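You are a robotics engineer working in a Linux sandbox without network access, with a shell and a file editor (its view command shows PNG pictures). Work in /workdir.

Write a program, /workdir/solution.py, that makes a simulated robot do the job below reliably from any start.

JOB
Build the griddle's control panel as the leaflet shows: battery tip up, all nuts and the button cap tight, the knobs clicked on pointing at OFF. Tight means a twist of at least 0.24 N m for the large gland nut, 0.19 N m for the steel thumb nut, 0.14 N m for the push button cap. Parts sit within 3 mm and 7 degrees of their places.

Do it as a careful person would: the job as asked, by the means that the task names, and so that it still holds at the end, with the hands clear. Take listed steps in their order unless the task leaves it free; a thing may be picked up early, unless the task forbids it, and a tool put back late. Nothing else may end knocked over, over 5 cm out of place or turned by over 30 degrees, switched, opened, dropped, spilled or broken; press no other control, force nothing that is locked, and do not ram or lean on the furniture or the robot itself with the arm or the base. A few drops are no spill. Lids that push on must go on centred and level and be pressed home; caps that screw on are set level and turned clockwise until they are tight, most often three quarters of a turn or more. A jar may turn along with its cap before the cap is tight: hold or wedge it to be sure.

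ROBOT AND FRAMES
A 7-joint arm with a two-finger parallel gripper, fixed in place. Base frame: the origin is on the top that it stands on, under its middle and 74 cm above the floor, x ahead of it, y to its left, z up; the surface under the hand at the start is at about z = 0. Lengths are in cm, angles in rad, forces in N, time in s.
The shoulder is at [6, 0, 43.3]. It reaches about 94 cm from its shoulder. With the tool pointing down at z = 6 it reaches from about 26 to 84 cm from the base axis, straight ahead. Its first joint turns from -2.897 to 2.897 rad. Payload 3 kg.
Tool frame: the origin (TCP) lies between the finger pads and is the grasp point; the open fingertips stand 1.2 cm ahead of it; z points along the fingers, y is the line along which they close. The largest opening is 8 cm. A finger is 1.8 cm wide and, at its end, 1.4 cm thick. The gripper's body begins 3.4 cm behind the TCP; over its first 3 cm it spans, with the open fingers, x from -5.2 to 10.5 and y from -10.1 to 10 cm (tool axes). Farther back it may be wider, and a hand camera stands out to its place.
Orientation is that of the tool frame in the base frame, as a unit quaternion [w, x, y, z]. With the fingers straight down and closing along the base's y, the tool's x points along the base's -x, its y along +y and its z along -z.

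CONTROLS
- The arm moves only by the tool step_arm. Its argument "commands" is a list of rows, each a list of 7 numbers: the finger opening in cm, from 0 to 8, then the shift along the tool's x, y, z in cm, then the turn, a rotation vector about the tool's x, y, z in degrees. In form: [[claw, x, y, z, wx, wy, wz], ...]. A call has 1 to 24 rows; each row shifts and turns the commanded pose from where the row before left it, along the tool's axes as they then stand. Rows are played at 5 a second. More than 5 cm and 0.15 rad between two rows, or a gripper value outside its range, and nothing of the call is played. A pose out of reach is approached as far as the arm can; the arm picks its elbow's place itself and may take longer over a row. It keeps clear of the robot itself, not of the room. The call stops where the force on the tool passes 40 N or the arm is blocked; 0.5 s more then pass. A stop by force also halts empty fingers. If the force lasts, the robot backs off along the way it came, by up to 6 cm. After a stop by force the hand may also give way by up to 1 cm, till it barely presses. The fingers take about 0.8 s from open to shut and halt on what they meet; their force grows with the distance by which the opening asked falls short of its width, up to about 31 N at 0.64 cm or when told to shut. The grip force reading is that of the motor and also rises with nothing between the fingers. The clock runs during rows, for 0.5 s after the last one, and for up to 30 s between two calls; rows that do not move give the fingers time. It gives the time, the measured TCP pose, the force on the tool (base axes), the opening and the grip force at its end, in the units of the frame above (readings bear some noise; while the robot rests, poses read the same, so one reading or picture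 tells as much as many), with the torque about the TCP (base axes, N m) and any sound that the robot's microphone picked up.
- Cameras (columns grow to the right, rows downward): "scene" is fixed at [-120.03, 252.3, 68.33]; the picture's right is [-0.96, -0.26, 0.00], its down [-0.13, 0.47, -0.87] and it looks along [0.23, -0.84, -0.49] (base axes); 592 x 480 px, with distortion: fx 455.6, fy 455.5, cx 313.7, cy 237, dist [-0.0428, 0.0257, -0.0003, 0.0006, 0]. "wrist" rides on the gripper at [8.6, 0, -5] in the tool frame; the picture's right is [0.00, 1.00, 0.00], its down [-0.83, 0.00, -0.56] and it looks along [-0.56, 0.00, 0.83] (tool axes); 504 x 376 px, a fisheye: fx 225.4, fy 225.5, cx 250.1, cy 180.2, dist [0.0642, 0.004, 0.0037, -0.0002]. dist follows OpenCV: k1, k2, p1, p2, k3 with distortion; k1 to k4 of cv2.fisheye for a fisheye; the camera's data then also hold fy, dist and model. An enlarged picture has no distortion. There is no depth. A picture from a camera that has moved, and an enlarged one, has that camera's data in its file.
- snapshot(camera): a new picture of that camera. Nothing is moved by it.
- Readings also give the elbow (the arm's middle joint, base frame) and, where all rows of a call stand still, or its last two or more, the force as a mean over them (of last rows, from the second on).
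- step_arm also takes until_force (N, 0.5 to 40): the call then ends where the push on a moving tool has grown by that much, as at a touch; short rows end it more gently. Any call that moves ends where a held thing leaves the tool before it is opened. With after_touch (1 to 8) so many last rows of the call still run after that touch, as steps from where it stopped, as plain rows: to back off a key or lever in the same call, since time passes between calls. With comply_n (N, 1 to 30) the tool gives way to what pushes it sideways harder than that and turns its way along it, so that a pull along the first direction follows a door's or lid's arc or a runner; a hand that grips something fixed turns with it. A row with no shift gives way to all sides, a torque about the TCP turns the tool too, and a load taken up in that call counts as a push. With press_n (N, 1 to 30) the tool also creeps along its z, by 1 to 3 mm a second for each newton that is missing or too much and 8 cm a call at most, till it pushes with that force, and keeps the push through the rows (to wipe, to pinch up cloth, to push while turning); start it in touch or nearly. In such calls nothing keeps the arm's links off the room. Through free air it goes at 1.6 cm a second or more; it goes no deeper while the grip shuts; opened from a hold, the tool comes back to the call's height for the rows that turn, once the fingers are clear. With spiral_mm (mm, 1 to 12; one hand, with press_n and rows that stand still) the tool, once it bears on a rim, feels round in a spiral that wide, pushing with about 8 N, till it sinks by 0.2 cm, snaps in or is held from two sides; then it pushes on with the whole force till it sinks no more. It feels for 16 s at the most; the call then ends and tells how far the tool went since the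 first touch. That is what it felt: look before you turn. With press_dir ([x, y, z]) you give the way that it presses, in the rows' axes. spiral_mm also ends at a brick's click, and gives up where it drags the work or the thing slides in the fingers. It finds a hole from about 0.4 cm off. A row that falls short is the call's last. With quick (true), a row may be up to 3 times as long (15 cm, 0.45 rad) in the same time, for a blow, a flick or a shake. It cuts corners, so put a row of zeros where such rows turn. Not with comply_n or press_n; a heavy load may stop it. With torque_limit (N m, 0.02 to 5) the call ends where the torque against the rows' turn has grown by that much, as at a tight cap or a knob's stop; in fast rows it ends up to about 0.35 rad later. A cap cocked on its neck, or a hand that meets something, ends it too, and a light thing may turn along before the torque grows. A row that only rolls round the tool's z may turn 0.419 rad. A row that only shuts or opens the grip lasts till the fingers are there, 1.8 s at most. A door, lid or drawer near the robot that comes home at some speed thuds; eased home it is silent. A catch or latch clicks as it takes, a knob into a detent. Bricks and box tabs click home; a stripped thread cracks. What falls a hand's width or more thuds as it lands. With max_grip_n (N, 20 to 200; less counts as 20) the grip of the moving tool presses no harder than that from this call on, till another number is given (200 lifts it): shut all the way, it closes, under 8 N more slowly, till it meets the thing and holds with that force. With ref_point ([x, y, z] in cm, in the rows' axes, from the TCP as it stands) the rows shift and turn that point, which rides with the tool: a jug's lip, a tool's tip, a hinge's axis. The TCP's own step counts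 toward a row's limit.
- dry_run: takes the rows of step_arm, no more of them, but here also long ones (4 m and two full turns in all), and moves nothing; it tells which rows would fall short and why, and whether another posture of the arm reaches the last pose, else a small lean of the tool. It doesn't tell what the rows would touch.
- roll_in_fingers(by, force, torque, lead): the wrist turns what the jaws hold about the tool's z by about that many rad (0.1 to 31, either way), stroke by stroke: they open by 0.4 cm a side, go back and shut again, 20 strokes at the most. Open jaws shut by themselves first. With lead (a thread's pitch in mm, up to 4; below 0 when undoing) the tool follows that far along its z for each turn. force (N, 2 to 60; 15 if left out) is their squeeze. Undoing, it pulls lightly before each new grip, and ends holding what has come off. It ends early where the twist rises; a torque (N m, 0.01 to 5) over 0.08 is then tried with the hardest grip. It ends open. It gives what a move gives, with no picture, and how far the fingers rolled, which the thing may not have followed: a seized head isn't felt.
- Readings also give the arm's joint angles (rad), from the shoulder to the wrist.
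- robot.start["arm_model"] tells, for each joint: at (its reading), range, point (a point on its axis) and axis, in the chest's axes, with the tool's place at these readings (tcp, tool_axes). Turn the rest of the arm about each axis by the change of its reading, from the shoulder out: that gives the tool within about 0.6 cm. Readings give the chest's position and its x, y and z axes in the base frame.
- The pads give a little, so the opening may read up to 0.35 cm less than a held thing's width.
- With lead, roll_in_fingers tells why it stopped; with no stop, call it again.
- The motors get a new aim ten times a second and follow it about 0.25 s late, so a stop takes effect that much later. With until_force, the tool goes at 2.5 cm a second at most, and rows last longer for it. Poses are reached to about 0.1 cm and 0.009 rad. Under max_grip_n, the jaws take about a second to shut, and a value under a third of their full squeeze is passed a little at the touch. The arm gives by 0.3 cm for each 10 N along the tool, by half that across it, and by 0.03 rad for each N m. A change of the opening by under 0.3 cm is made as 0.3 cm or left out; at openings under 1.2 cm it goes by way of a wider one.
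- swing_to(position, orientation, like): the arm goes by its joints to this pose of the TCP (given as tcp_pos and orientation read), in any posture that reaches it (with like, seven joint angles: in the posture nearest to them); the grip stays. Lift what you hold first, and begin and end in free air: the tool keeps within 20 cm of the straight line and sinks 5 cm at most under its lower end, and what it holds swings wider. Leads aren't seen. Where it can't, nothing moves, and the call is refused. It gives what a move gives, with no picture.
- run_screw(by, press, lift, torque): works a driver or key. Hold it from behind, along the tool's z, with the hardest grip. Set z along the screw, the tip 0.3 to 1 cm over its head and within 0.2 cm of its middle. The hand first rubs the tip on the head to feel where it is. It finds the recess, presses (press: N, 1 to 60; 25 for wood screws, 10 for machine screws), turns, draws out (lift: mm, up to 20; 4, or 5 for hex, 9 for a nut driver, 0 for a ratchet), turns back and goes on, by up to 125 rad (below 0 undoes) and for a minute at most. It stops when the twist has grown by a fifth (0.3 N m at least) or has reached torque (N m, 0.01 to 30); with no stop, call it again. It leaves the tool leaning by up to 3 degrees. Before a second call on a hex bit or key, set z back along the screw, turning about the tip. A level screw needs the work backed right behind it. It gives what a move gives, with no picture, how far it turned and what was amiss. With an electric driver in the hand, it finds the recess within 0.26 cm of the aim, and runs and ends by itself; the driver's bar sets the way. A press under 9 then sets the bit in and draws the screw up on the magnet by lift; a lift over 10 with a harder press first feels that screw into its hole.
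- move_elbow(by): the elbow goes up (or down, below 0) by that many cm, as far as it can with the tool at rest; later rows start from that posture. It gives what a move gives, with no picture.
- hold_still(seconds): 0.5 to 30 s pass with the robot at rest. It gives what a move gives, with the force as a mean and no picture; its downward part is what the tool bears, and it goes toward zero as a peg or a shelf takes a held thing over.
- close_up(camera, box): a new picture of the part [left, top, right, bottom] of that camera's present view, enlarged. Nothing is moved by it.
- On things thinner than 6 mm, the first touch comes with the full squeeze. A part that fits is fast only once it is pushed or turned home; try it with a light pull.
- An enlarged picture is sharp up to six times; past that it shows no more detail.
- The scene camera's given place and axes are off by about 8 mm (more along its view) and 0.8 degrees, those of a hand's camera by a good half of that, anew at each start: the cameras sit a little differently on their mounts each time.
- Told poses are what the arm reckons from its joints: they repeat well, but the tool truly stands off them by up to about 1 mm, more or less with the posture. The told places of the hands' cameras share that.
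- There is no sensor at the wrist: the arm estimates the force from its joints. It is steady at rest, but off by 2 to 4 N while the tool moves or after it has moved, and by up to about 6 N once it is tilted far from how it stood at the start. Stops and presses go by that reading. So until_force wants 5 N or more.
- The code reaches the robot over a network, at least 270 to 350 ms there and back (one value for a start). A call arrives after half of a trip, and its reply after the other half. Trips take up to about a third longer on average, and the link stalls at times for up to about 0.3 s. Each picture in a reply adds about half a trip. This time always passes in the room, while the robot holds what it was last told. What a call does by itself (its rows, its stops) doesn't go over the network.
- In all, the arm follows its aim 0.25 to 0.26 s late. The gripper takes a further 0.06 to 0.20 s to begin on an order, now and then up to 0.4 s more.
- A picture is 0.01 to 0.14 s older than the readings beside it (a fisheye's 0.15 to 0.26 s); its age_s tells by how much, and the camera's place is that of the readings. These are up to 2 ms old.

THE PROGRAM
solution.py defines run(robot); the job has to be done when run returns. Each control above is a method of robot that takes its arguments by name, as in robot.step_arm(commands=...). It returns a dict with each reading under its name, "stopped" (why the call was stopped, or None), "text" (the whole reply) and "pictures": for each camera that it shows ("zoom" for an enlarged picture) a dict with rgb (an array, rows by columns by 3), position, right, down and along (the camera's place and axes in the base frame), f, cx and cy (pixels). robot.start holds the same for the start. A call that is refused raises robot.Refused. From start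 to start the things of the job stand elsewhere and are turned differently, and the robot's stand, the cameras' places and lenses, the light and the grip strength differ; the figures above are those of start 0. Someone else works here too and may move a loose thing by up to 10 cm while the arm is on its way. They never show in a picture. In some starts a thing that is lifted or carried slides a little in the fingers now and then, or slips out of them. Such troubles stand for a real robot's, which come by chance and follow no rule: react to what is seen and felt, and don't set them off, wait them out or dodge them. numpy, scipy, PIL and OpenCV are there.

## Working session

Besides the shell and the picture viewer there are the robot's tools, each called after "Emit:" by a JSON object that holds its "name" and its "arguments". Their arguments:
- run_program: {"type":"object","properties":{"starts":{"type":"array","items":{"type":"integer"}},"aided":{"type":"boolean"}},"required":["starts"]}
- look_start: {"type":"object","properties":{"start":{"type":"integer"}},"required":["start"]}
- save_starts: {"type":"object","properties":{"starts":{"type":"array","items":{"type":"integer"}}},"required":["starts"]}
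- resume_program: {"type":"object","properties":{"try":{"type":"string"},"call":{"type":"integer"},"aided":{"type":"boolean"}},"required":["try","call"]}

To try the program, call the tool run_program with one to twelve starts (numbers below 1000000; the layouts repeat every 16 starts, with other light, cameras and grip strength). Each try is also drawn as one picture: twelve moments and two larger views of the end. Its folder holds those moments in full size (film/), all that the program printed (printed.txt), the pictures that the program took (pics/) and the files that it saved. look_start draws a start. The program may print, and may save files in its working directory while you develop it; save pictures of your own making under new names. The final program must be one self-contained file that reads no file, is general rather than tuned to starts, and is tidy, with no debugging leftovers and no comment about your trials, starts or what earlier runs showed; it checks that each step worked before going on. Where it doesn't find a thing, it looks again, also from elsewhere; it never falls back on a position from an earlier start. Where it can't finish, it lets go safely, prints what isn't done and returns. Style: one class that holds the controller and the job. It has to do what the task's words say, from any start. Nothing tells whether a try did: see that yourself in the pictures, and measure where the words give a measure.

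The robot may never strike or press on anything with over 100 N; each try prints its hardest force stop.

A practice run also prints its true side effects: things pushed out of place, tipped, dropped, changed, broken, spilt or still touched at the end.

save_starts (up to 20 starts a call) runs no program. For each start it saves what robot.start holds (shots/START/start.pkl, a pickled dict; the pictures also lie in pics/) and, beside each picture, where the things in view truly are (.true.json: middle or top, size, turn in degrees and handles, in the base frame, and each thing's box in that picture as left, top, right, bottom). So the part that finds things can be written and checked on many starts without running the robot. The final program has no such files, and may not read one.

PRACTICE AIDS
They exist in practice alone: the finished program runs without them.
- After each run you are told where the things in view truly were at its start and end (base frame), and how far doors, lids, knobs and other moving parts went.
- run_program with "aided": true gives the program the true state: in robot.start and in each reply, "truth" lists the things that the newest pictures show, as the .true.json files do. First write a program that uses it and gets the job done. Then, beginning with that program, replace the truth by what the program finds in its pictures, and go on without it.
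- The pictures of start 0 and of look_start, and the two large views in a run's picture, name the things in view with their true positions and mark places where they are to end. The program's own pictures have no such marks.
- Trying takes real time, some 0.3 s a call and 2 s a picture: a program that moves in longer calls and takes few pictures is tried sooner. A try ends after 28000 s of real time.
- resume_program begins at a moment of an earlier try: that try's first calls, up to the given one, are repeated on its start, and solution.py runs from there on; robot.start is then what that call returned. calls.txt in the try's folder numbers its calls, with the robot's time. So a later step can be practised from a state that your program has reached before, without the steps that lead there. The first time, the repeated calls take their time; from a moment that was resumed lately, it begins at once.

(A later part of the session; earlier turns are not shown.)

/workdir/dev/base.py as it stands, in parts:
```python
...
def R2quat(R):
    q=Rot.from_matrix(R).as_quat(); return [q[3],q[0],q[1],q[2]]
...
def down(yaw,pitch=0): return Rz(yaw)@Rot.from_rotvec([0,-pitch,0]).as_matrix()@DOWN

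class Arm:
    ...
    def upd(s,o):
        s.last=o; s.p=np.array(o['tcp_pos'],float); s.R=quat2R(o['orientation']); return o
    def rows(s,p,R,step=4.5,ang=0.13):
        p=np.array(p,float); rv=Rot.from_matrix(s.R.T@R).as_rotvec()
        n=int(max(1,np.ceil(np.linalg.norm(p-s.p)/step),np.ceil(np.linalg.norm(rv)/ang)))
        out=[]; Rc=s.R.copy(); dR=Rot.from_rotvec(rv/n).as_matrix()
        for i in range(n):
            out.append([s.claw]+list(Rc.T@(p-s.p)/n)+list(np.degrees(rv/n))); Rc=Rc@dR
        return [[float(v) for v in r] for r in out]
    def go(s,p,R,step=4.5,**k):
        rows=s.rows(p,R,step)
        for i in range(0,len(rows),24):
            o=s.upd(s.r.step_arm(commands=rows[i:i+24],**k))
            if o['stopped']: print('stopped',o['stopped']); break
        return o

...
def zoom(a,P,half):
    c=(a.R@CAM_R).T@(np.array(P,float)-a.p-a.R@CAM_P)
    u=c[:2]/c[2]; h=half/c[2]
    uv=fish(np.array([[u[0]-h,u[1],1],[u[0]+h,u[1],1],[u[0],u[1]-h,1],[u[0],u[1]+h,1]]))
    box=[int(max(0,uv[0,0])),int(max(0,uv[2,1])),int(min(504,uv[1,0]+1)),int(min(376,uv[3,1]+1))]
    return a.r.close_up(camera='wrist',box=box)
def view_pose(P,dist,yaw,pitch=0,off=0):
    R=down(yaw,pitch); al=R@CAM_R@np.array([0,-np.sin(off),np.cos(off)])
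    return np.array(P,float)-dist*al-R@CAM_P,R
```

View /workdir/m.png

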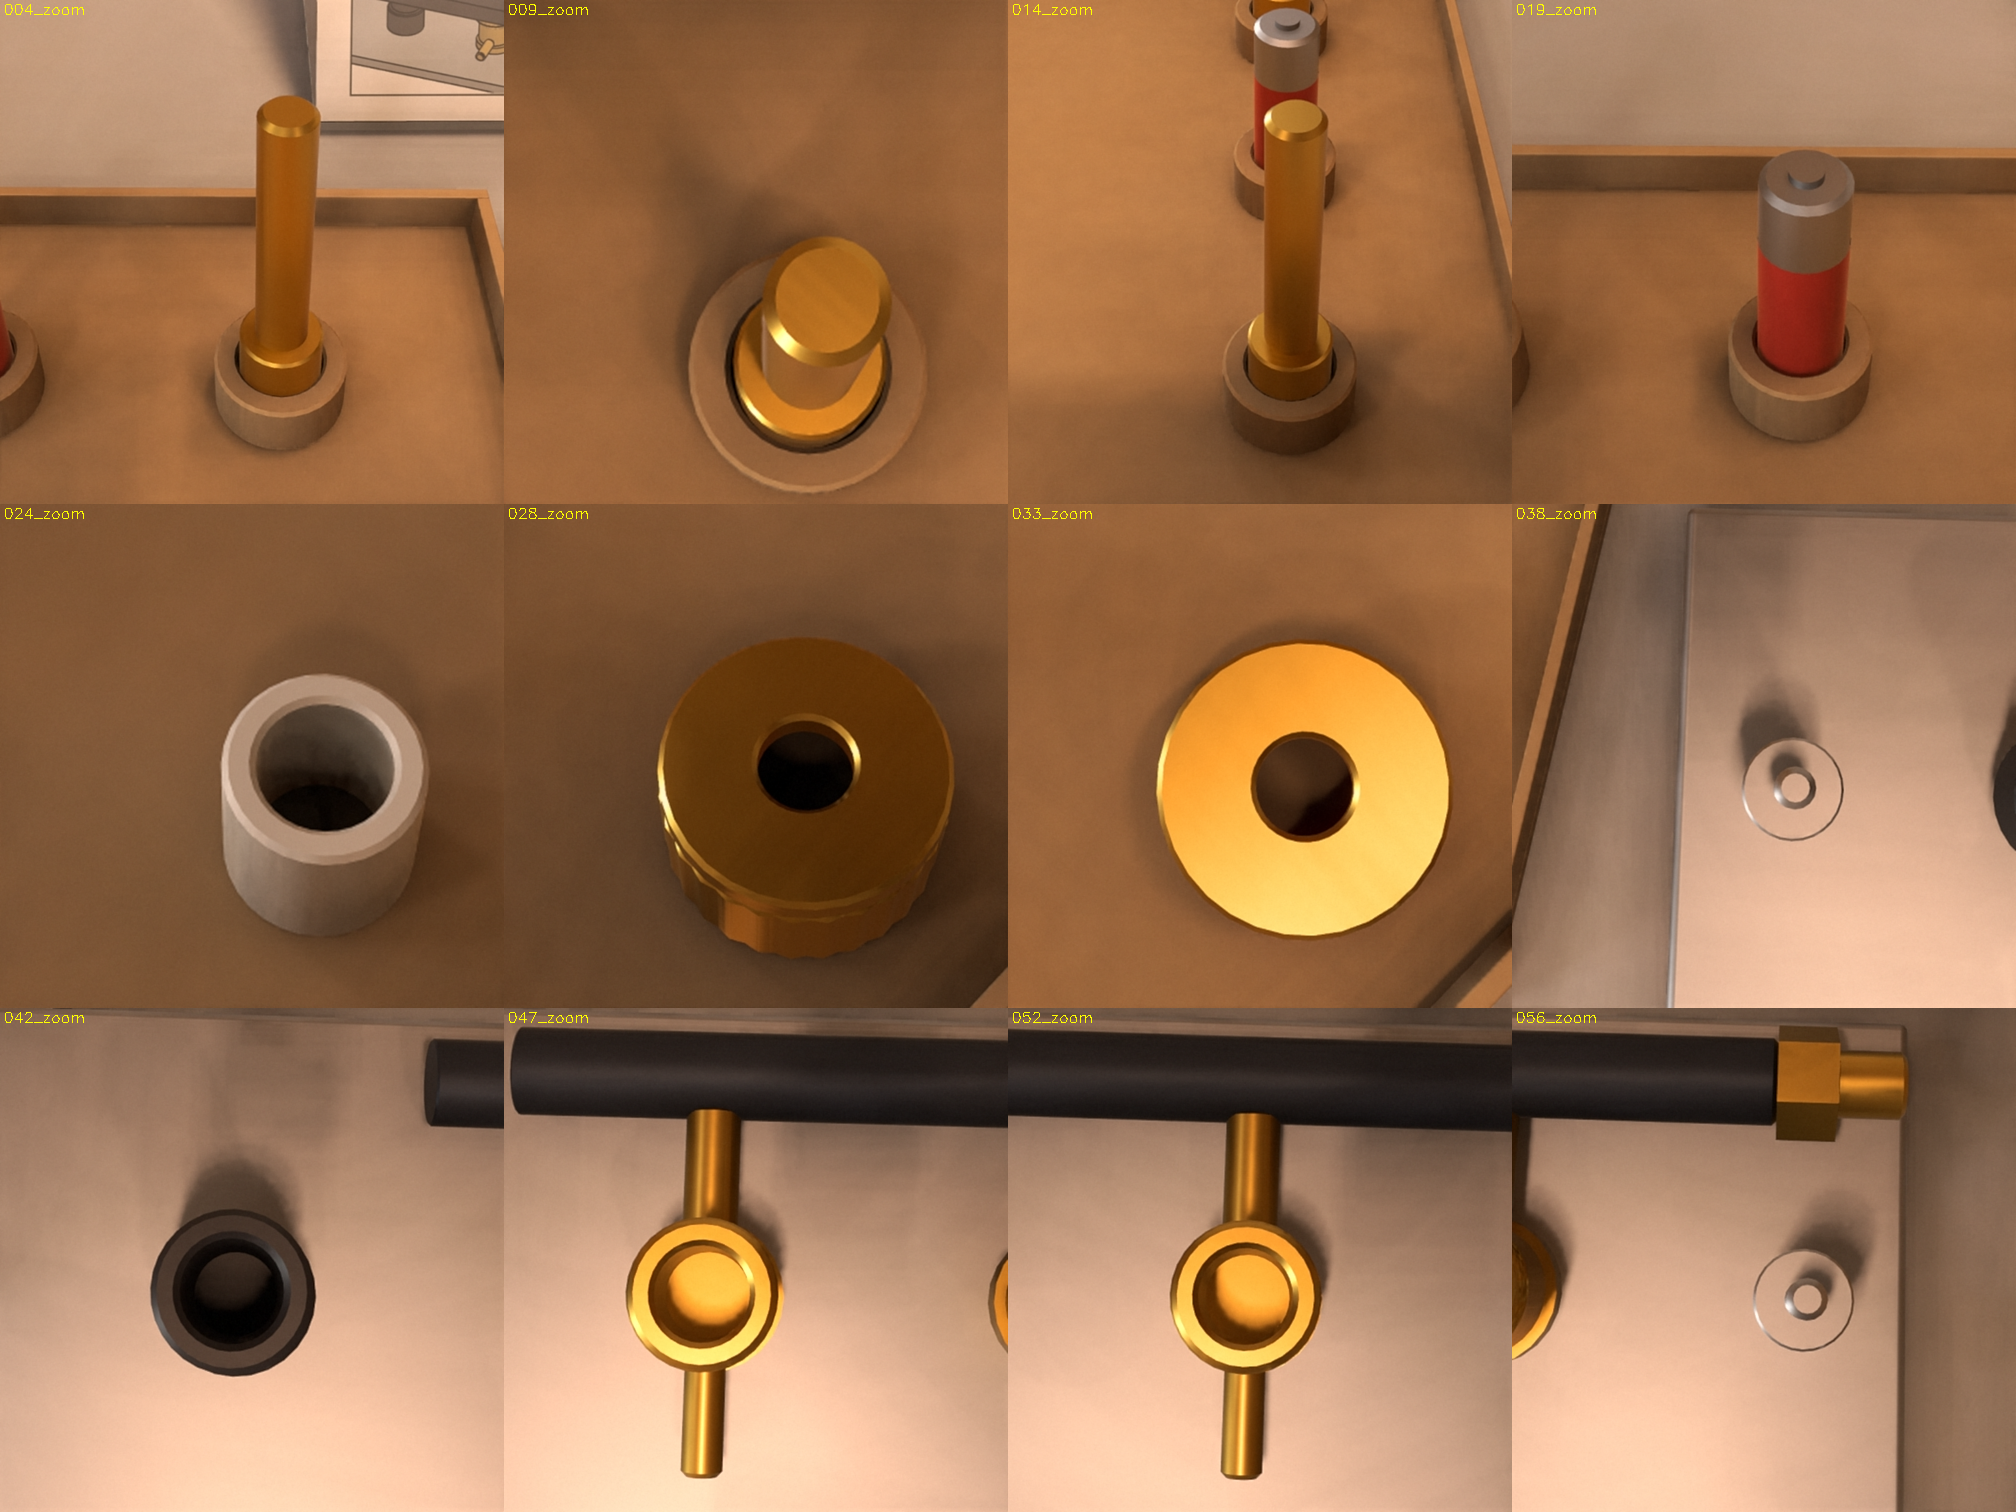

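View /workdir/m2.png

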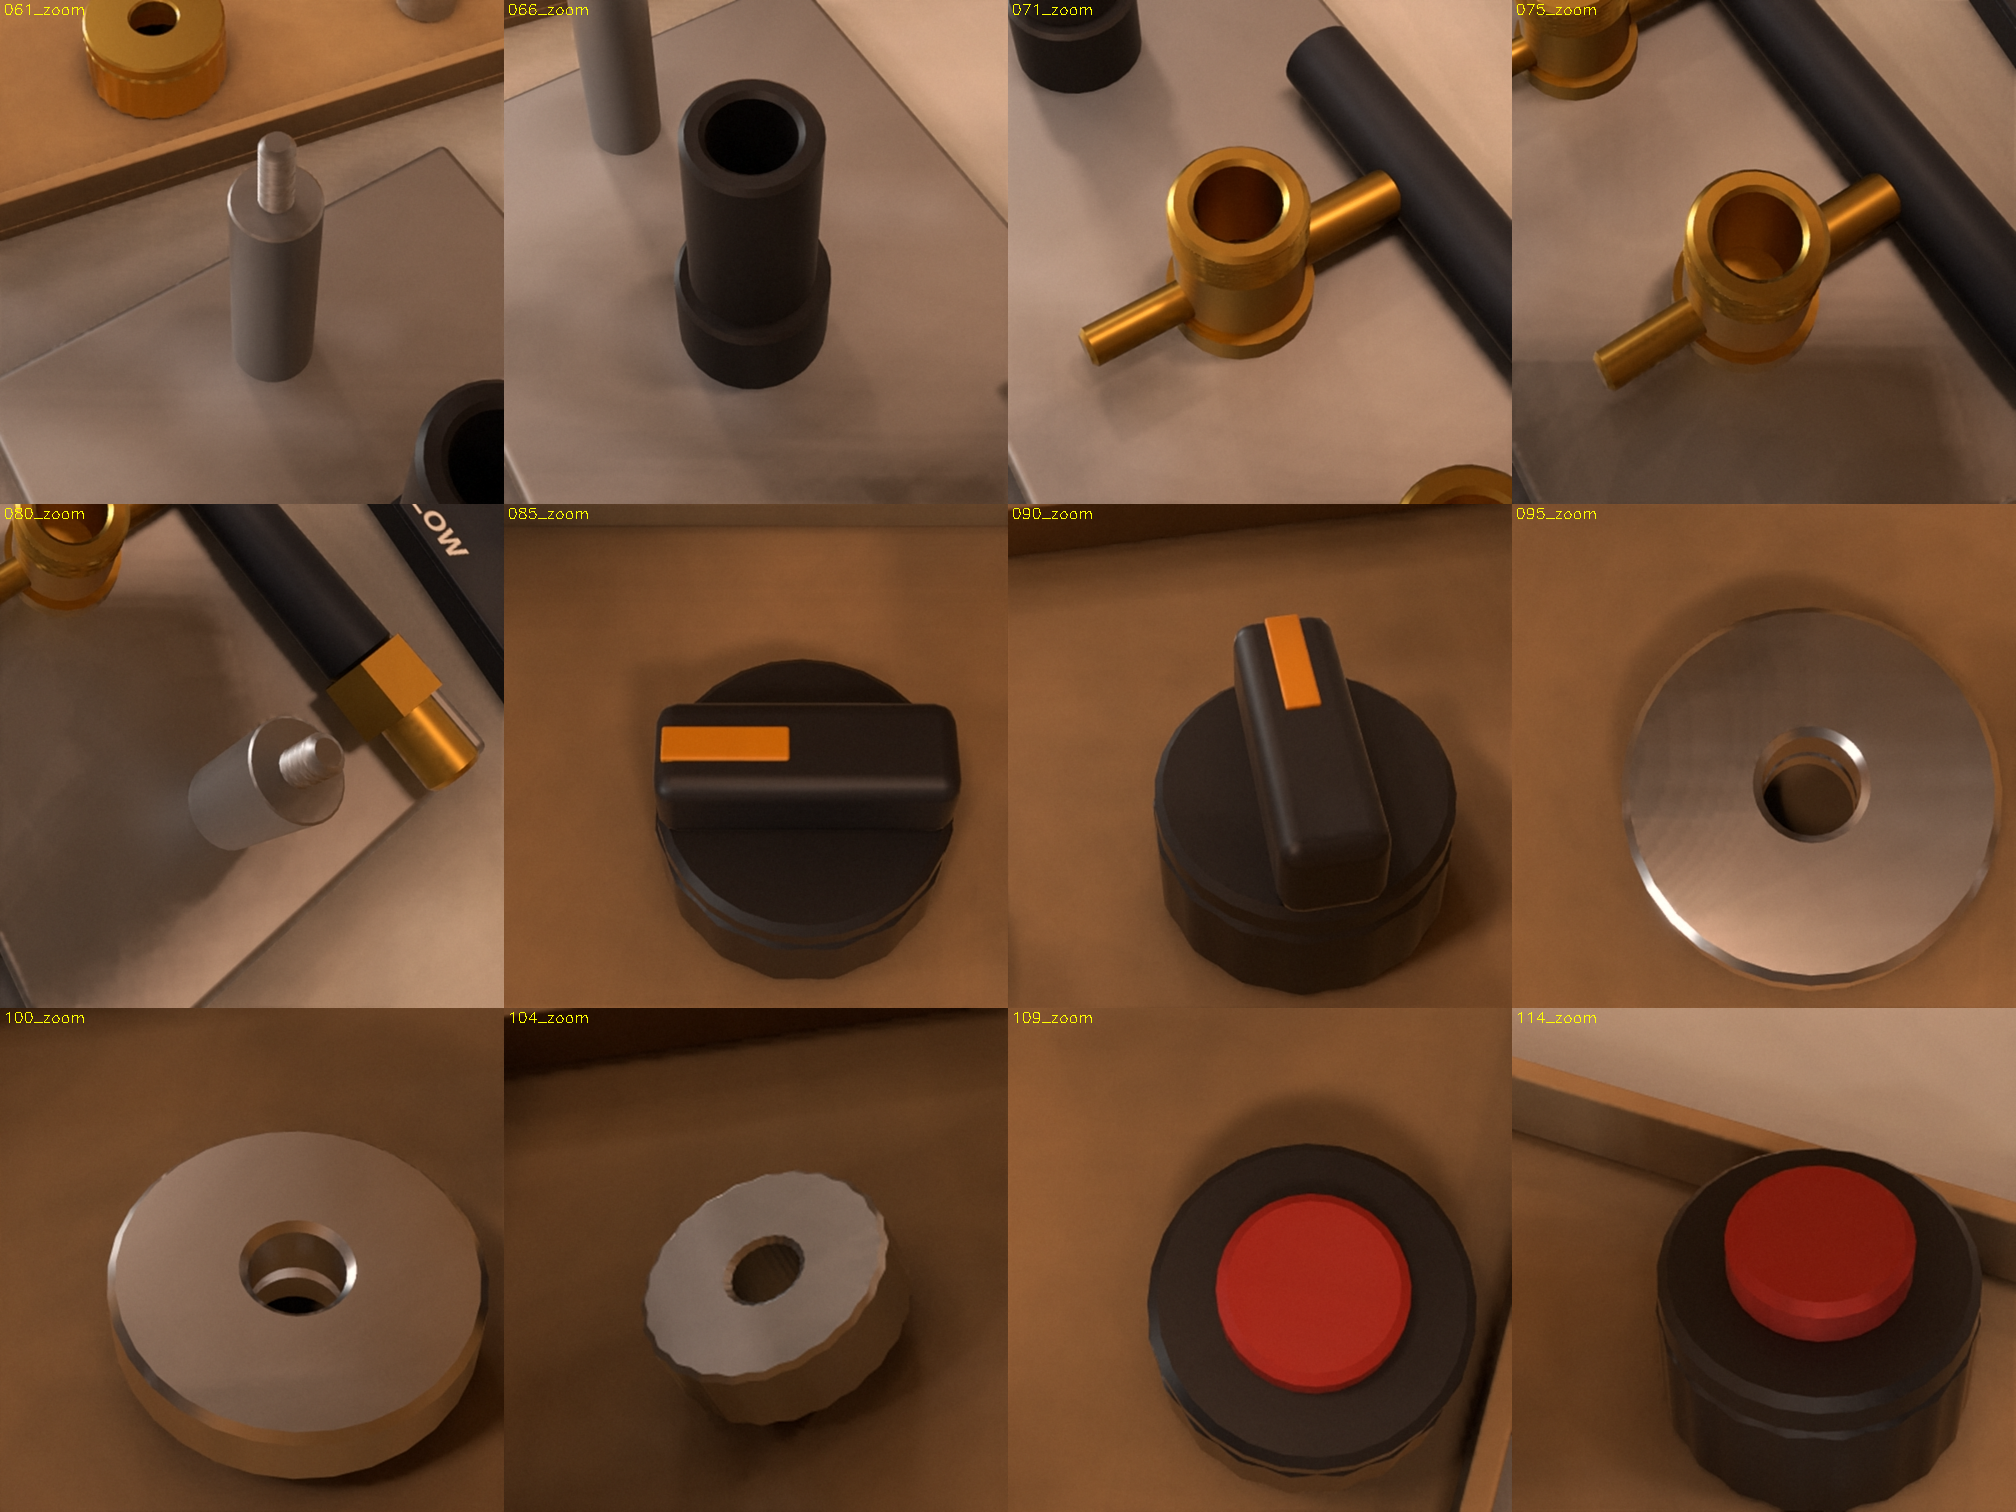

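```bash
cd /workdir; cat dev/base.py > solution.py; cat >> solution.py <<'E'

def run(robot):
    a=Arm(robot)
    def dry(poses):
        p,R=a.p,a.R; rows=[]
        for q,S in poses:
            q=np.array(q,float)
            rv=Rot.from_matrix(R.T@S).as_rotvec()
            rows.append([8.0]+[float(v) for v in R.T@(q-p)]+[float(v) for v in np.degrees(rv)]); p,R=q,S
        o=robot.dry_run(commands=rows); return o
    a.go([35,0,25],down(0))
    print(a.last['text'])
    o=dry([([20.7,0,15],down(0)),([20.7,0,2],down(0))]); print(o)
    for yaw in (-1.57,0,0.8,1.57,2.3,3.1):
        for x in (19,21,23,25):
            for pitch in (0,):
                o=dry([([35,0,20],down(yaw,pitch)),([x,0,15],down(yaw,pitch)),([x,0,9],down(yaw,pitch)),([x,0,2],down(yaw,pitch))]); print(yaw,x,pitch,o['text'])
    for x in (19,21,23):
        for pitch in (-0.15,-0.3,-0.5):
            o=dry([([35,0,20],down(0,pitch)),([x,0,15],down(0,pitch)),([x,0,2],down(0,pitch))]); print(0,x,pitch,o['text'])
    for x in (80,84,86,88):
        for pitch in (0,0.15,0.3):
            o=dry([([x,0,15],down(0,pitch)),([x,0,7],down(0,pitch)),([x,0,2],down(0,pitch))]); print(0,x,pitch,o['text'])
E
```

```text
(no output)
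```

Emit:
{"name": "run_program", "arguments": {"starts": [1]}}

```text
start 1: the program ran to its end; ended at 18 s after 47 calls; force stops 0; side effects: none; picture: runs/005_start1/film.png
truly, at the start (base frame, cm): gas manifold middle [24.1, 25.6, 4.0], turned -80.0 degrees; black fascia panel middle [37.3, 25.0, 0.7], turned -92.0 degrees; brass valve spindle middle [38.0, 61.0, 4.1], turned -90.0 degrees; white seal bush middle [17.7, 55.3, 1.2], turned 140.0 degrees; chrome bezel middle [30.9, -1.4, 1.2], turned -23.0 degrees; brass valve spindle middle [38.0, 49.0, 4.1], turned -90.0 degrees; white seal bush middle [29.1, 46.9, 1.2], turned 44.0 degrees; chrome bezel middle [29.0, -9.5, 1.2], turned -90.0 degrees; red igniter battery middle [38.0, 55.0, 2.9], turned -90.0 degrees; large gland nut middle [22.4, 62.9, 1.3], turned -33.0 degrees; steel thumb nut middle [20.7, 1.5, 1.2], turned -90.0 degrees; burner knob middle [37.7, -0.5, 1.8], turned -90.0 degrees; large gland nut middle [21.9, 47.3, 1.3], turned -30.0 degrees; steel thumb nut middle [20.7, -4.7, 1.2], turned -90.0 degrees; burner knob middle [39.2, -13.5, 1.8], turned 3.0 degrees; push button cap middle [22.5, -13.8, 1.6], turned -161.0 degrees
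truly, at the end (base frame, cm): gas manifold middle [24.1, 25.6, 4.0], turned -80.0 degrees; black fascia panel middle [37.3, 25.0, 0.7], turned -92.0 degrees; brass valve spindle middle [38.0, 61.0, 4.1], turned -90.0 degrees; chrome bezel middle [30.9, -1.4, 1.2], turned -23.0 degrees; brass valve spindle middle [38.0, 49.0, 4.1], turned -90.0 degrees; white seal bush middle [29.1, 46.9, 1.2], turned 44.0 degrees; chrome bezel middle [29.0, -9.5, 1.2], turned -90.0 degrees; red igniter battery middle [38.0, 55.0, 2.9], turned -90.0 degrees; steel thumb nut middle [20.7, 1.5, 1.2], turned -90.0 degrees; burner knob middle [37.7, -0.5, 1.8], turned -90.0 degrees; large gland nut middle [21.9, 47.3, 1.3], turned -30.0 degrees; steel thumb nut middle [20.7, -4.7, 1.2], turned -90.0 degrees; burner knob middle [39.2, -13.5, 1.8], turned 3.0 degrees; push button cap middle [22.5, -13.8, 1.6], turned -161.0 degrees; knob tray middle [29.5, -5.0, 0.7], turned -90.0 degrees; control panel leaflet middle [56.4, 27.0, 13.3], turned -89.0 degrees
r posture reaches the last pose from here; it does with the tool turned by [0.0, 0.524, 0.0] rad about the base axes)
0 19 -0.5 would fall short: row 2, 3 (row 2: the arm would meet the robot's body; short by 5.1 cm and 0.0 rad; no clear posture reaches the last pose from here; it does with the tool turned by [0.0, 0.262, 0.0] rad about the base axes)
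0 21 -0.15 would fall short: row 2, 3 (row 2: the arm would meet the robot's body; short by 10.8 cm and 0.0 rad; no clear posture reaches the last pose from here; it does with the tool turned by [0.0, 0.524, 0.0] rad about the base axes)
0 21 -0.3 would fall short: row 2, 3 (row 2: the arm would meet the robot's body; short by 7.6 cm and 0.0 rad; no clear posture reaches the last pose from here; it does with the tool turned by [-0.349, 0.367, 0.105] rad about the base axes)
0 21 -0.5 would fall short: row 2, 3 (row 2: the arm would meet the robot's body; short by 3.1 cm and 0.0 rad; no clear posture reaches the last pose from here; it does with the tool turned by [-0.157, 0.192, 0.087] rad about the base axes)
0 23 -0.15 would fall short: row 2, 3 (row 2: the arm would meet the robot's body; short by 8.8 cm and 0.0 rad; no clear posture reaches the last pose from here; it does with the tool turned by [-0.175, 0.192, 0.035] rad about the base axes)
0 23 -0.3 would fall short: row 2, 3 (row 2: the arm would meet the robot's body; short by 5.6 cm and 0.0 rad; no clear posture reaches the last pose from here; it does with the tool turned by [-0.175, 0.192, 0.052] rad about the base axes)
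0 23 -0.5 would fall short: row 2, 3 (row 2: the arm would meet the robot's body; short by 1.1 cm and 0.0 rad; another posture of the arm reaches the last pose)
0 80 0 every row is in reach
0 80 0.15 every row is in reach
0 80 0.3 every row is in reach
0 84 0 every row is in reach
0 84 0.15 every row is in reach
0 84 0.3 every row is in reach
0 86 0 would fall short: row 2, 3 (row 2: joint 1, 2 at its end (1 is at the shoulder); short by 5.0 cm and 0.0 rad; no clear posture reaches the last pose from here)
0 86 0.15 every row is in reach
0 86 0.3 every row is in reach
0 88 0 would fall short: row 1, 2, 3 (row 1: joint 1 at its end (1 is at the shoulder); short by 2.0 cm and 0.0 rad; no clear posture reaches the last pose from here)
0 88 0.15 would fall short: row 2, 3 (row 2: joint 1, 2 at its end (1 is at the shoulder); short by 1.8 cm and 0.0 rad; no clear posture reaches the last pose from here)
0 88 0.3 every row is in reach
```

```bash
cd /workdir; head -48 runs/005_start1/printed.txt | cut -c1-420
```

```text
time: 3.3
tcp_pos: [34.89, 0.03, 24.99]
orientation: [0.0, 0.0, 1.0, 0.001]
contact_force: [-0.2, -0.4, -0.5]
wrist_torque: [-0.02, 0.07, -0.04]
width: 7.99
grasp_force: 0.0
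joint angles: [0.735, -0.614, -0.986, 3.012, -0.848, 0.693, 0.562]
elbow: [-0.19, -14.81, 71.71]
joints allow a turn about the tool's z of: [1.571, -1.222]
chest position: [0.01, -0.02, 43.3]
chest axes: [[1.0, -0.0001, 0.0], [0.0001, 1.0, 0.0], [0.0, 0.0, 1.0]]
{'stopped': None, 'text': "would fall short: row 1, 2 (row 1: the arm would meet the robot's body; short by 15.9 cm and 0.0 rad; no clear posture reaches the last pose from here)", 'would fall short': "row 1, 2 (row 1: the arm would meet the robot's body; short by 15.9 cm and 0.0 rad; no clear posture reaches the last pose from here)", 'pictures': {}}
-1.57 19 0 would fall short: row 2, 3, 4 (row 2: joint 4, 7 at its end (1 is at the shoulder); short by 16.1 cm and 0.0 rad; no clear posture reaches the last pose from here)
-1.57 21 0 would fall short: row 2, 3, 4 (row 2: joint 4, 7 at its end (1 is at the shoulder); short by 14.2 cm and 0.0 rad; no clear posture reaches the last pose from here)
-1.57 23 0 would fall short: row 2, 3, 4 (row 2: joint 4, 7 at its end (1 is at the shoulder); short by 12.3 cm and 0.0 rad; no clear posture reaches the last pose from here; it does with the tool turned by [0.0, 0.524, 0.0] rad about the base axes)
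-1.57 25 0 would fall short: row 2, 3, 4 (row 2: joint 4, 7 at its end (1 is at the shoulder); short by 10.5 cm and 0.0 rad; another posture of the arm reaches the last pose)
0 19 0 would fall short: row 2, 3, 4 (row 2: the arm would meet the robot's body; short by 15.7 cm and 0.0 rad; no clear posture reaches the last pose from here)
0 21 0 would fall short: row 2, 3, 4 (row 2: the arm would meet the robot's body; short by 13.8 cm and 0.0 rad; no clear posture reaches the last pose from here)
0 23 0 would fall short: row 2, 3, 4 (row 2: the arm would meet the robot's body; short by 11.9 cm and 0.0 rad; no clear posture reaches the last pose from here; it does with the tool turned by [-0.367, 0.367, 0.0] rad about the base axes)
0 25 0 would fall short: row 2, 3, 4 (row 2: the arm would meet the robot's body; short by 10.1 cm and 0.0 rad; no clear posture reaches the last pose from here; it does with the tool turned by [-0.192, 0.192, 0.0] rad about the base axes)
0.8 19 0 would fall short: row 2, 3, 4 (row 2: the arm would meet the robot's body; short by 16.6 cm and 0.0 rad; no clear posture reaches the last pose from here)
0.8 21 0 would fall short: row 2, 3, 4 (row 2: the arm would meet the robot's body; short by 14.7 cm and 0.0 rad; no clear posture reaches the last pose from here; it does with the tool turned by [0.0, 0.524, 0.0] rad about the base axes)
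0.8 23 0 would fall short: row 2, 3, 4 (row 2: the arm would meet the robot's body; short by 12.9 cm and 0.0 rad; no clear posture reaches the last pose from here; it does with the tool turned by [-0.192, 0.175, 0.0] rad about the base axes)
0.8 25 0 would fall short: row 2, 3, 4 (row 2: the arm would meet the robot's body; short by 11.0 cm and 0.0 rad; another posture of the arm reaches the last pose)
1.57 19 0 would fall short: row 2, 3, 4 (row 2: the arm would meet the robot's body; short by 16.2 cm and 0.0 rad; no clear posture reaches the last pose from here)
1.57 21 0 would fall short: row 2, 3, 4 (row 2: the arm would meet the robot's body; short by 14.4 cm and 0.0 rad; no clear posture reaches the last pose from here)
1.57 23 0 would fall short: row 2, 3, 4 (row 2: the arm would meet the robot's body; short by 12.6 cm and 0.0 rad; no clear posture reaches the last pose from here; it does with the tool turned by [-0.367, 0.367, 0.0] rad about the base axes)
1.57 25 0 would fall short: row 2, 3, 4 (row 2: the arm would meet the robot's body; short by 10.7 cm and 0.0 rad; no clear posture reaches the last pose from here; it does with the tool turned by [-0.192, 0.192, 0.0] rad about the base axes)
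2.3 19 0 would fall short: row 2, 3, 4 (row 2: the arm would meet the robot's body; short by 16.8 cm and 0.0 rad; no clear posture reaches the last pose from here)
2.3 21 0 would fall short: row 2, 3, 4 (row 2: the arm would meet the robot's body; short by 14.9 cm and 0.0 rad; no clear posture reaches the last pose from here; it does with the tool turned by [-0.349, 0.384, 0.0] rad about the base axes)
2.3 23 0 would fall short: row 2, 3, 4 (row 2: the arm would meet the robot's body; short by 13.0 cm and 0.0 rad; no clear posture reaches the last pose from here; it does with the tool turned by [-0.175, 0.192, 0.0] rad about the base axes)
2.3 25 0 would fall short: row 2, 3, 4 (row 2: the arm would meet the robot's body; short by 11.2 cm and 0.0 rad; another posture of the arm reaches the last pose)
3.1 19 0 would fall short: row 2, 3, 4 (row 2: the arm would meet the robot's body; short by 16.4 cm and 0.0 rad; no clear posture reaches the last pose from here; it does with the tool turned by [0.017, 0.262, 0.0] rad about the base axes)
3.1 21 0 would fall short: row 2, 3, 4 (row 2: the arm would meet the robot's body; short by 14.6 cm and 0.0 rad; another posture of the arm reaches the last pose)
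3.1 23 0 would fall short: row 2, 3, 4 (row 2: the arm would meet the robot's body; short by 12.7 cm and 0.0 rad; another posture of the arm reaches the last pose)
3.1 25 0 would fall short: row 2, 3, 4 (row 2: the arm would meet the robot's body; short by 10.9 cm and 0.0 rad; another posture of the arm reaches the last pose)
0 19 -0.15 would fall short: row 2, 3 (row 2: the arm would meet the robot's body; short by 12.7 cm and 0.0 rad; no clear posture reaches the last pose from here)
0 19 -0.3 would fall short: row 2, 3 (row 2: the arm would meet the robot's body; short by 9.4 cm and 0.0 rad; no clear posture reaches the last pose from here; it does with the tool turned by [0.0, 0.524, 0.0] rad about the base axes)
0 19 -0.5 would fall short: row 2, 3 (row 2: the arm would meet the robot's body; short by 5.1 cm and 0.0 rad; no clear posture reaches the last pose from here; it does with the tool turned by [0.0, 0.262, 0.0] rad about the base axes)
0 21 -0.15 would fall short: row 2, 3 (row 2: the arm would meet the robot's body; short by 10.8 cm and 0.0 rad; no clear posture reaches the last pose from here; it does with the tool turned by [0.0, 0.524, 0.0] rad about the base axes)
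0 21 -0.3 would fall short: row 2, 3 (row 2: the arm would meet the robot's body; short by 7.6 cm and 0.0 rad; no clear posture reaches the last pose from here; it does with the tool turned by [-0.349, 0.367, 0.105] rad about the base axes)
0 21 -0.5 would fall short: row 2, 3 (row 2: the arm would meet the robot's body; short by 3.1 cm and 0.0 rad; no clear posture reaches the last pose from here; it does with the tool turned by [-0.157, 0.192, 0.087] rad about the base axes)
0 23 -0.15 would fall short: row 2, 3 (row 2: the arm would meet the robot's body; short by 8.8 cm and 0.0 rad; no clear posture reaches the last pose from here; it does with the tool turned by [-0.175, 0.192, 0.035] rad about the base axes)
0 23 -0.3 would fall short: row 2, 3 (row 2: the arm would meet the robot's body; short by 5.6 cm and 0.0 rad; no clear posture reaches the last pose from here; it does with the tool turned by [-0.175, 0.192, 0.052] rad about the base axes)
0 23 -0.5 would fall short: row 2, 3 (row 2: the arm would meet the robot's body; short by 1.1 cm and 0.0 rad; another posture of the arm reaches the last pose)
0 80 0 every row is in reach
0 80 0.15 every row is in reach
```

```bash
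cd /workdir; cat > dev/kin.py <<'E'
import numpy as np
def rot(a,t):
    a=np.asarray(a,float); a=a/np.linalg.norm(a); K=np.array([[0,-a[2],a[1]],[a[2],0,-a[0]],[-a[1],a[0],0]])
    return np.eye(3)+np.sin(t)*K+(1-np.cos(t))*K@K
def frames(m,q):
    R=np.eye(3); t=np.zeros(3); P=[];A=[]
    for p,a,d in zip(m['point'],m['axis'],np.array(q)-m['at']):
        p=np.array(p); P.append(R@p+t); A.append(R@np.array(a))
        S=rot(a,d); t=t+R@(p-S@p); R=R@S
    return np.array(P),np.array(A),R@m['tcp']+t,R@np.array(m['tool_axes']).T
if __name__=='__main__':
    import pickle
    np.set_printoptions(precision=3,suppress=True)
    for s in (0,1,6):
        d=pickle.load(open(f'/workdir/shots/{s}/start.pkl','rb'))
        for x in frames(d['arm_model'],np.zeros(7)): print(x)
        print(frames(d['arm_model'],[0.735, -0.614, -0.986, 3.012, -0.848, 0.693, 0.562])[2:])
E
python3 dev/kin.py
```

```text
[[ 6.     0.     0.   ]
 [ 6.     0.     0.   ]
 [ 6.    -0.001 31.601]
 [14.248  0.002 31.6  ]
 [ 5.991 -0.    69.994]
 [ 5.991 -0.    69.994]
 [-2.805  0.002 80.694]]
[[ 0.  0.  1.]
 [ 0.  1.  0.]
 [-0. -0.  1.]
 [-0.  1. -0.]
 [-0.  0.  1.]
 [-0.  1. -0.]
 [-0.  0.  1.]]
[-2.805  0.002 90.694]
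[[ 1.  0. -0.]
 [-0.  1.  0.]
 [ 0. -0.  1.]]
(array([ 34.849,   0.059, -18.313]), array([[-1.   , -0.001, -0.001],
       [-0.001,  1.   ,  0.002],
       [ 0.001,  0.002, -1.   ]]))
[[ 6.     0.     0.   ]
 [ 6.     0.     0.   ]
 [ 5.997  0.002 31.603]
 [14.254 -0.003 31.601]
 [ 6.009  0.002 69.995]
 [ 6.009  0.002 69.995]
 [-2.797 -0.002 80.691]]
[[ 0.  0.  1.]
 [-0.  1.  0.]
 [ 0. -0.  1.]
 [ 0.  1.  0.]
 [-0. -0.  1.]
 [ 0.  1.  0.]
 [-0.  0.  1.]]
[-2.798  0.001 90.691]
[[ 1.  0. -0.]
 [-0.  1.  0.]
 [ 0. -0.  1.]]
(array([ 34.856,   0.063, -18.312]), array([[-1.   , -0.001, -0.001],
       [-0.001,  1.   ,  0.002],
       [ 0.001,  0.002, -1.   ]]))
[[ 6.     0.     0.   ]
 [ 6.     0.     0.   ]
 [ 6.002 -0.005 31.604]
 [14.253  0.001 31.605]
 [ 6.001  0.002 70.009]
 [ 6.001  0.002 70.009]
 [-2.793  0.008 80.714]]
[[ 0.  0.  1.]
 [-0.  1.  0.]
 [ 0. -0.  1.]
 [-0.  1. -0.]
 [ 0.  0.  1.]
 [-0.  1. -0.]
 [ 0.  0.  1.]]
[-2.788  0.006 90.714]
[[ 1.  0.  0.]
 [-0.  1.  0.]
 [-0. -0.  1.]]
(array([ 34.847,   0.059, -18.32 ]), array([[-1.   , -0.001, -0.001],
       [-0.001,  1.   ,  0.002],
       [ 0.001,  0.002, -1.   ]]))
```

```bash
cd /workdir; cat >> dev/base.py <<'E'

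SH=np.array([6,0,43.3])
LIM=np.array([[-2.86234, 2.86234], [-1.72788, 1.72788], [-2.86234, 2.86234], [0.10472, 3.03687], [-2.86234, 2.86234], [-0.57596, 3.12414], [-3.64774, 2.07694]])
def rz(a):
    a=np.asarray(a,float); c,s,o=np.cos(a),np.sin(a),np.zeros_like(a)
    return np.stack([c,-s,o,s,c,o,o,o,o+1],-1).reshape(a.shape+(3,3))
def ry(a):
    a=np.asarray(a,float); c,s,o=np.cos(a),np.sin(a),np.zeros_like(a)
    return np.stack([c,o,s,o,o+1,o,-s,o,c],-1).reshape(a.shape+(3,3))
def fk(q):
    q=np.asarray(q,float)
    R3=rz(q[...,0])@ry(q[...,1])@rz(q[...,2]); R4=R3@ry(q[...,3]); R6=R4@rz(q[...,4])@ry(q[...,5])
    E=SH+R3@np.array([8.25,0,31.6]); W=E+R4@np.array([-8.25,0,38.4])
    return W+R6@np.array([-8.8,0,20.7]),R6@rz(q[...,6]),E,W
def ik(p,R,n=120):
    q7=np.linspace(LIM[6,0],LIM[6,1],n); R6=R@rz(-q7)
    v=np.array(p,float)-R6@np.array([-8.8,0,20.7])-SH
    la,lb=np.hypot(8.25,31.6),np.hypot(8.25,38.4)
    with np.errstate(invalid='ignore'):
        q4=np.arccos(((v*v).sum(1)-la**2-lb**2)/(2*la*lb))+np.arctan2(8.25,31.6)+np.arctan2(8.25,38.4)
        v4=ry(-q4)@np.array([8.25,0,31.6])+[-8.25,0,38.4]; v6=np.einsum('nji,nj->ni',R6,v)
        a=np.arcsin(-v6[:,1]/v4[:,0])
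    out=[]
    for q5 in (a,np.where(a>0,np.pi-a,-np.pi-a)):
        q6=np.arctan2(v4[:,0]*np.cos(q5),v4[:,2])-np.arctan2(v6[:,0],v6[:,2]); q6=(q6+np.pi-1.2)%(2*np.pi)-np.pi+1.2
        R3=R6@ry(-q6)@rz(-q5)@ry(-q4)
        for s in (1,-1):
            out.append(np.c_[np.arctan2(s*R3[:,1,2],s*R3[:,0,2]),s*np.arccos(np.clip(R3[:,2,2],-1,1)),np.arctan2(s*R3[:,2,1],-s*R3[:,2,0]),q4,q5,q6,q7])
    Q=np.vstack(out)
    return Q[np.all((Q>=LIM[:,0])&(Q<=LIM[:,1]),1)]
def margin(Q): return np.minimum(Q-LIM[:,0],LIM[:,1]-Q).min(-1)
E
cat > t.py <<'E'
import sys; sys.path.insert(0,'dev')
from base import *
np.set_printoptions(precision=2,suppress=True,linewidth=200)
Q=ik([40,10,5],down(0.3)); p,R,E,W=fk(Q); print(len(Q),abs(p-[40,10,5]).max(),abs(R-down(0.3)).max())
for r in (14.7,17.6,20,23,26,30):
  for z in (2,6,10,14,18,22):
    best=[]
    Q=np.vstack([ik([6+r,0,z],down(y)) for y in (0,3.1)])
    if len(Q)==0: print(r,z,'none'); continue
    p,R,E,W=fk(Q); phi=np.degrees(np.arctan2(W[:,1],-(W[:,0]-6-r)))
    m=np.minimum(Q-LIM[:,0],LIM[:,1]-Q)[:,:6].min(1)
    s=''
    for lo in range(0,180,20):
        k=(abs(phi)>=lo)&(abs(phi)<lo+20)
        s+=' %5.2f'%m[k].max() if k.any() else '     -'
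    i=m.argmax()
    print(r,z,s,Q[i],E[i],round(phi[i]))
E
python3 t.py
```

```text
136 3.907985046680551e-14 4.440892098500626e-16
14.7 2      -  0.05  0.09  0.14  0.19  0.23  0.22  0.07     - [-0.88  0.79  0.33  2.8  -2.62  0.47  2.03] [ 25.85 -19.73  60.13] -116
14.7 6      -     -     -  0.05  0.11  0.16  0.18  0.10     - [ 0.64  0.57 -0.25  2.86  2.67  0.31  0.92] [26.3  12.66 65.54] 130
14.7 10      -     -     -     -  0.03  0.09  0.13  0.13     - [ 0.44  0.37 -0.16  2.91  2.73  0.14 -2.45] [23.82  6.9  69.79] 140
14.7 14      -     -     -     -     -  0.03  0.08  0.09     - [ 0.18  0.18  0.04  2.95  2.77 -0.02  0.63] [19.39  2.76 72.96] 146
14.7 18      -     -     -     -     -     -  0.04  0.06     - [ 1.6   0.06 -1.78  2.98 -2.8  -0.19 -0.47] [14.05  0.58 74.95] -151
14.7 22      -     -     -     -     -     -  0.03  0.05     - [-2.42  0.23  2.59  2.99  2.81 -0.37  0.54] [ 8.53 -3.49 75.67] 152
17.6 2   0.01  0.08  0.13  0.19  0.25  0.30  0.29  0.11     - [ 0.76  0.76 -0.31  2.74  2.56  0.39 -2.06] [27.58 17.12 60.85] 118
17.6 6      -     -  0.04  0.10  0.17  0.22  0.25  0.14     - [ 0.55  0.56 -0.22  2.79  2.61  0.23  0.92] [27.14 10.83 65.71] 130
17.6 10      -     -     -  0.03  0.10  0.16  0.20  0.17     - [ 0.36  0.38 -0.1   2.84  2.66  0.08 -2.4 ] [24.45  6.   69.57] 137
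17.6 14      -     -     -     -  0.04  0.11  0.16  0.16     - [ 0.06  0.21  0.14  2.87  2.69 -0.07 -2.49] [20.47  2.1  72.51] 143
17.6 18      -     -     -     -  0.01  0.07  0.13  0.14     - [-1.01  0.1   1.19  2.9   2.72 -0.23  0.63] [15.78 -1.17 74.44] 146
17.6 22      -     -     -     -     -  0.06  0.11  0.13     - [ 2.09  0.2  -2.26  2.91 -2.73 -0.39 -0.52] [11.    4.07 75.32] -148
20 2      -  0.10  0.17  0.24  0.30  0.35  0.34  0.15     - [ 0.67  0.74 -0.28  2.68  2.51  0.32  1.11] [28.68 15.18 61.23] 119
20 6      -  0.02  0.08  0.15  0.22  0.28  0.30  0.18     - [-0.47  0.56  0.18  2.73 -2.56  0.17 -0.86] [27.77 -9.52 65.71] -128
20 10      -     -  0.00  0.08  0.16  0.22  0.26  0.20     - [ 0.28  0.39 -0.04  2.77  2.6   0.03  0.83] [25.08  5.12 69.31] 135
20 14      -     -     -  0.03  0.11  0.17  0.23  0.23     - [-0.03  0.24  0.23  2.81  2.63 -0.11 -2.45] [21.41  1.39 72.06] 140
20 18      -     -     -     -  0.07  0.14  0.20  0.20     - [-0.82  0.14  1.    2.83  2.65 -0.26 -2.49] [17.19 -1.82 73.93] 143
20 22      -     -     -     -     -  0.06  0.15  0.16     - [-1.78  0.19  1.95  2.84  2.69 -0.41  0.63] [12.88 -4.49 74.91] 146
23 2      -     -  0.23  0.30  0.37  0.43  0.40  0.19     - [-0.58  0.73  0.24  2.61 -2.43  0.24 -1.05] [ 29.76 -13.11  61.48] -117
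23 6   0.03  0.05  0.15  0.22  0.30  0.36  0.38  0.22     - [ 0.38  0.57 -0.11  2.66  2.48  0.1  -2.2 ] [28.55  7.92 65.56] 126
23 10      -     -  0.07  0.16  0.23  0.30  0.34  0.24     - [ 0.17  0.42  0.05  2.7   2.52 -0.03  0.87] [25.98  3.81 68.85] 132
23 14      -     -  0.02  0.11  0.19  0.26  0.31  0.26     - [ 0.15  0.29 -0.33  2.73 -2.56 -0.17 -0.71] [22.65 -0.29 71.4 ] -137
23 18      -     -     -     -  0.09  0.22  0.27  0.27     - [-0.71  0.21  0.88  2.75  2.59 -0.31  0.73] [18.91 -2.73 73.17] 141
23 22      -     -     -     -     -  0.02  0.12  0.14     - [-1.41  0.18  1.55  2.74  2.71 -0.44  0.59] [15.07 -4.35 74.37] 149
26 2   0.09  0.07  0.29  0.37  0.44  0.50  0.46  0.23     - [-0.46  0.73  0.17  2.54 -2.36  0.16  2.03] [ 30.84 -10.83  61.54] -116
26 6   0.10  0.13  0.21  0.30  0.37  0.44  0.46  0.25     - [ 0.26  0.58 -0.03  2.58  2.4   0.02  1.02] [29.42  6.09 65.23] 124
26 10   0.02  0.07  0.15  0.23  0.32  0.39  0.42  0.27     - [ 0.05  0.45  0.15  2.62  2.44 -0.1   0.92] [26.97  2.24 68.24] 130
26 14      -  0.01  0.10  0.10  0.27  0.33  0.34  0.29     - [-0.25  0.34  0.42  2.64  2.5  -0.23  0.83] [23.95 -1.04 70.56] 135
26 18      -     -  0.03     -     -  0.15  0.22  0.23     - [ 0.58  0.25 -0.72  2.64 -2.63 -0.35 -0.57] [20.63  3.05 72.34] -145
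26 22      -     -  0.00     -     -     -  0.08  0.11     - [-1.06  0.2   1.19  2.64  2.73 -0.46  0.54] [17.15 -4.25 73.7 ] 152
30 2   0.21  0.20  0.30  0.47  0.55  0.60  0.54  0.28     - [-0.28  0.73  0.04  2.43 -2.25  0.04 -1.1 ] [32.29 -7.26 61.27] -115
30 6   0.19  0.24  0.31  0.40  0.48  0.52  0.49  0.30     - [-0.16  0.6  -0.08  2.52 -2.13 -0.05 -1.19] [30.16 -4.51 64.8 ] -109
30 10   0.12  0.17  0.25  0.30  0.35  0.36  0.37  0.31     - [-0.11  0.51  0.26  2.48  2.47 -0.21  0.83] [28.53 -0.22 66.94] 135
30 14   0.07  0.12  0.20     -  0.04  0.22  0.26  0.27     - [-0.27  0.41  0.41  2.5   2.58 -0.31  0.68] [25.79 -2.16 69.19] 143
30 18   0.04  0.09  0.15     -     -  0.05  0.15  0.17  0.00 [ 0.46  0.32 -0.58  2.5  -2.69 -0.4  -0.47] [22.82  3.3  71.1 ] -151
30 22   0.02  0.08  0.13     -     -     -  0.02  0.07  0.00 [ 1.99  1.34 -1.58  2.91  1.5   1.35 -0.91] [ 0.91 31.39 50.73] 52
```

```bash
cd /workdir; cat dev/base.py > solution.py; cat >> solution.py <<'E'

def run(robot):
    np.set_printoptions(precision=2,suppress=True,linewidth=200)
    a=Arm(robot)
    def show(tag):
        q=np.array(a.last['joint angles']); p,R,E,W=fk(q)
        print(tag,'t',a.last['time'],a.p,q,'phi %.0f'%np.degrees(np.arctan2(W[1]-p[1],p[0]-W[0])),a.last['stopped'],a.last.get("joints allow a turn about the tool's z of"), a.last['contact_force'],a.last['wrist_torque'])
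    def swing(p,R,sel=None):
        Q=ik(p,R); Q=Q[(Q[:,1]>-0.7)&(abs(Q[:,2])<1.2)]
        q=Q[margin(Q).argmax()]; print('like',q)
        o=a.upd(robot.swing_to(position=[float(v) for v in p],orientation=[float(v) for v in R2quat(R)],like=[float(v) for v in q])); show('swing'); return o
    o=swing([21,0,14],down(np.pi)); print(o['text'])
    robot.snapshot(camera='wrist')
    robot.close_up(camera='scene',box=[80,90,230,220])
    for p in ([21,0,10],[21,0,6],[21,0,6],[21,5,6],[21,-6,6],[26,-6,6],[30,-6,6],[21,0,6],[21,0,14],[21,0,20],[21,0,10]):
        a.go(p,down(np.pi)); show('go')
    for y in (2.5,2,1.5,1,0.5,0,1.5,3,3.5,4,4.5,5):
        a.go([21,0,10],down(y)); show('yaw %.1f'%y)
    a.go([22,0,14],down(np.pi))
    M=np.array([24.1,25.6,0]); ex=np.array([np.cos(np.radians(-80)),np.sin(np.radians(-80)),0]); ey=np.array([-ex[1],ex[0],0])
    V=M+1.5*ex+[0,0,4]
    swing(V+[3,3,14],down(0.9))
    for yaw,dz,dx in ((0.9,10,0),(2.2,10,0),(3.5,10,0),(-0.4,10,0),(0.9,10,-6),(0.9,10,6),(0.9,16,0),(0.9,16,8)):
        R=down(yaw); a.go(V+[0,0,dz]-R[:,0]*dx,R); show('cal'); zoom(a,V,3.5)
    robot.close_up(camera='scene',box=[100,120,190,200])
    for u,z,h in ((-13.4,6,3.5),(-7,5,3.5),(8,3,3.5),(13.4,6,3.5)):
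        P=M+u*ex+[0,0,z]
        for yaw,pitch,d in ((0.2,-0.3,20),(0.2,0.5,20)):
            p,R=view_pose(P,d,yaw,pitch,0.1); p[2]=max(p[2],13); a.go(p,R); show('v'); zoom(a,P,h)
    swing([42,5,16],down(np.pi,0.2)); robot.snapshot(camera='wrist'); zoom(a,[12,0,8],16)
    robot.close_up(camera='wrist',box=[100,190,400,370])
    a.claw=1.0; a.go(a.p,a.R); a.go(a.p,a.R);robot.close_up(camera='wrist',box=[150,190,350,370])
    robot.close_up(camera='scene',box=[80,100,170,190])
E
```

```text
(no output)
```

Emit:
{"name": "run_program", "arguments": {"starts": [1]}}

```text
start 1: the program crashed; ended at 0 s after 1 calls; force stops 0; side effects: none; picture: runs/006_start1/film.png
truly, at the start (base frame, cm): gas manifold middle [24.1, 25.6, 4.0], turned -80.0 degrees; black fascia panel middle [37.3, 25.0, 0.7], turned -92.0 degrees; brass valve spindle middle [38.0, 61.0, 4.1], turned -90.0 degrees; white seal bush middle [17.7, 55.3, 1.2], turned 140.0 degrees; chrome bezel middle [30.9, -1.4, 1.2], turned -23.0 degrees; brass valve spindle middle [38.0, 49.0, 4.1], turned -90.0 degrees; white seal bush middle [29.1, 46.9, 1.2], turned 44.0 degrees; chrome bezel middle [29.0, -9.5, 1.2], turned -90.0 degrees; red igniter battery middle [38.0, 55.0, 2.9], turned -90.0 degrees; large gland nut middle [22.4, 62.9, 1.3], turned -33.0 degrees; steel thumb nut middle [20.7, 1.5, 1.2], turned -90.0 degrees; burner knob middle [37.7, -0.5, 1.8], turned -90.0 degrees; large gland nut middle [21.9, 47.3, 1.3], turned -30.0 degrees; steel thumb nut middle [20.7, -4.7, 1.2], turned -90.0 degrees; burner knob middle [39.2, -13.5, 1.8], turned 3.0 degrees; push button cap middle [22.5, -13.8, 1.6], turned -161.0 degrees
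truly, at the end (base frame, cm): gas manifold middle [24.1, 25.6, 4.0], turned -80.0 degrees; black fascia panel middle [37.3, 25.0, 0.7], turned -92.0 degrees; brass valve spindle middle [38.0, 61.0, 4.1], turned -90.0 degrees; white seal bush middle [17.7, 55.3, 1.2], turned 140.0 degrees; chrome bezel middle [30.9, -1.4, 1.2], turned -23.0 degrees; brass valve spindle middle [38.0, 49.0, 4.1], turned -90.0 degrees; white seal bush middle [29.1, 46.9, 1.2], turned 44.0 degrees; chrome bezel middle [29.0, -9.5, 1.2], turned -90.0 degrees; red igniter battery middle [38.0, 55.0, 2.9], turned -90.0 degrees; large gland nut middle [22.4, 62.9, 1.3], turned -33.0 degrees; steel thumb nut middle [20.7, 1.5, 1.2], turned -90.0 degrees; burner knob middle [37.7, -0.5, 1.8], turned -90.0 degrees; large gland nut middle [21.9, 47.3, 1.3], turned -30.0 degrees; steel thumb nut middle [20.7, -4.7, 1.2], turned -90.0 degrees; burner knob middle [39.2, -13.5, 1.8], turned 3.0 degrees; push button cap middle [22.5, -13.8, 1.6], turned -161.0 degrees
like [ 0.16  0.18  0.05  2.94  2.77 -0.02  0.59]
Traceback (most recent call last):
  File "solution.py", line 90, in run
    o=swing([21,0,14],down(np.pi)); print(o['text'])
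  File "solution.py", line 89, in swing
    o=a.upd(robot.swing_to(position=[float(v) for v in p],orientation=[float(v) for v in R2quat(R)],like=[float(v) for v in q])); show('swing'); return o
            ~~~~~~~~~~~~~~^^^^^^^^^^^^^^^^^^^^^^^^^^^^^^^^^^^^^^^^^^^^^^^^^^^^^^^^^^^^^^^^^^^^^^^^^^^^^^^^^^^^^^^^^^^^^^^^^^^^^
Refused: it found no way there; nothing moved
```

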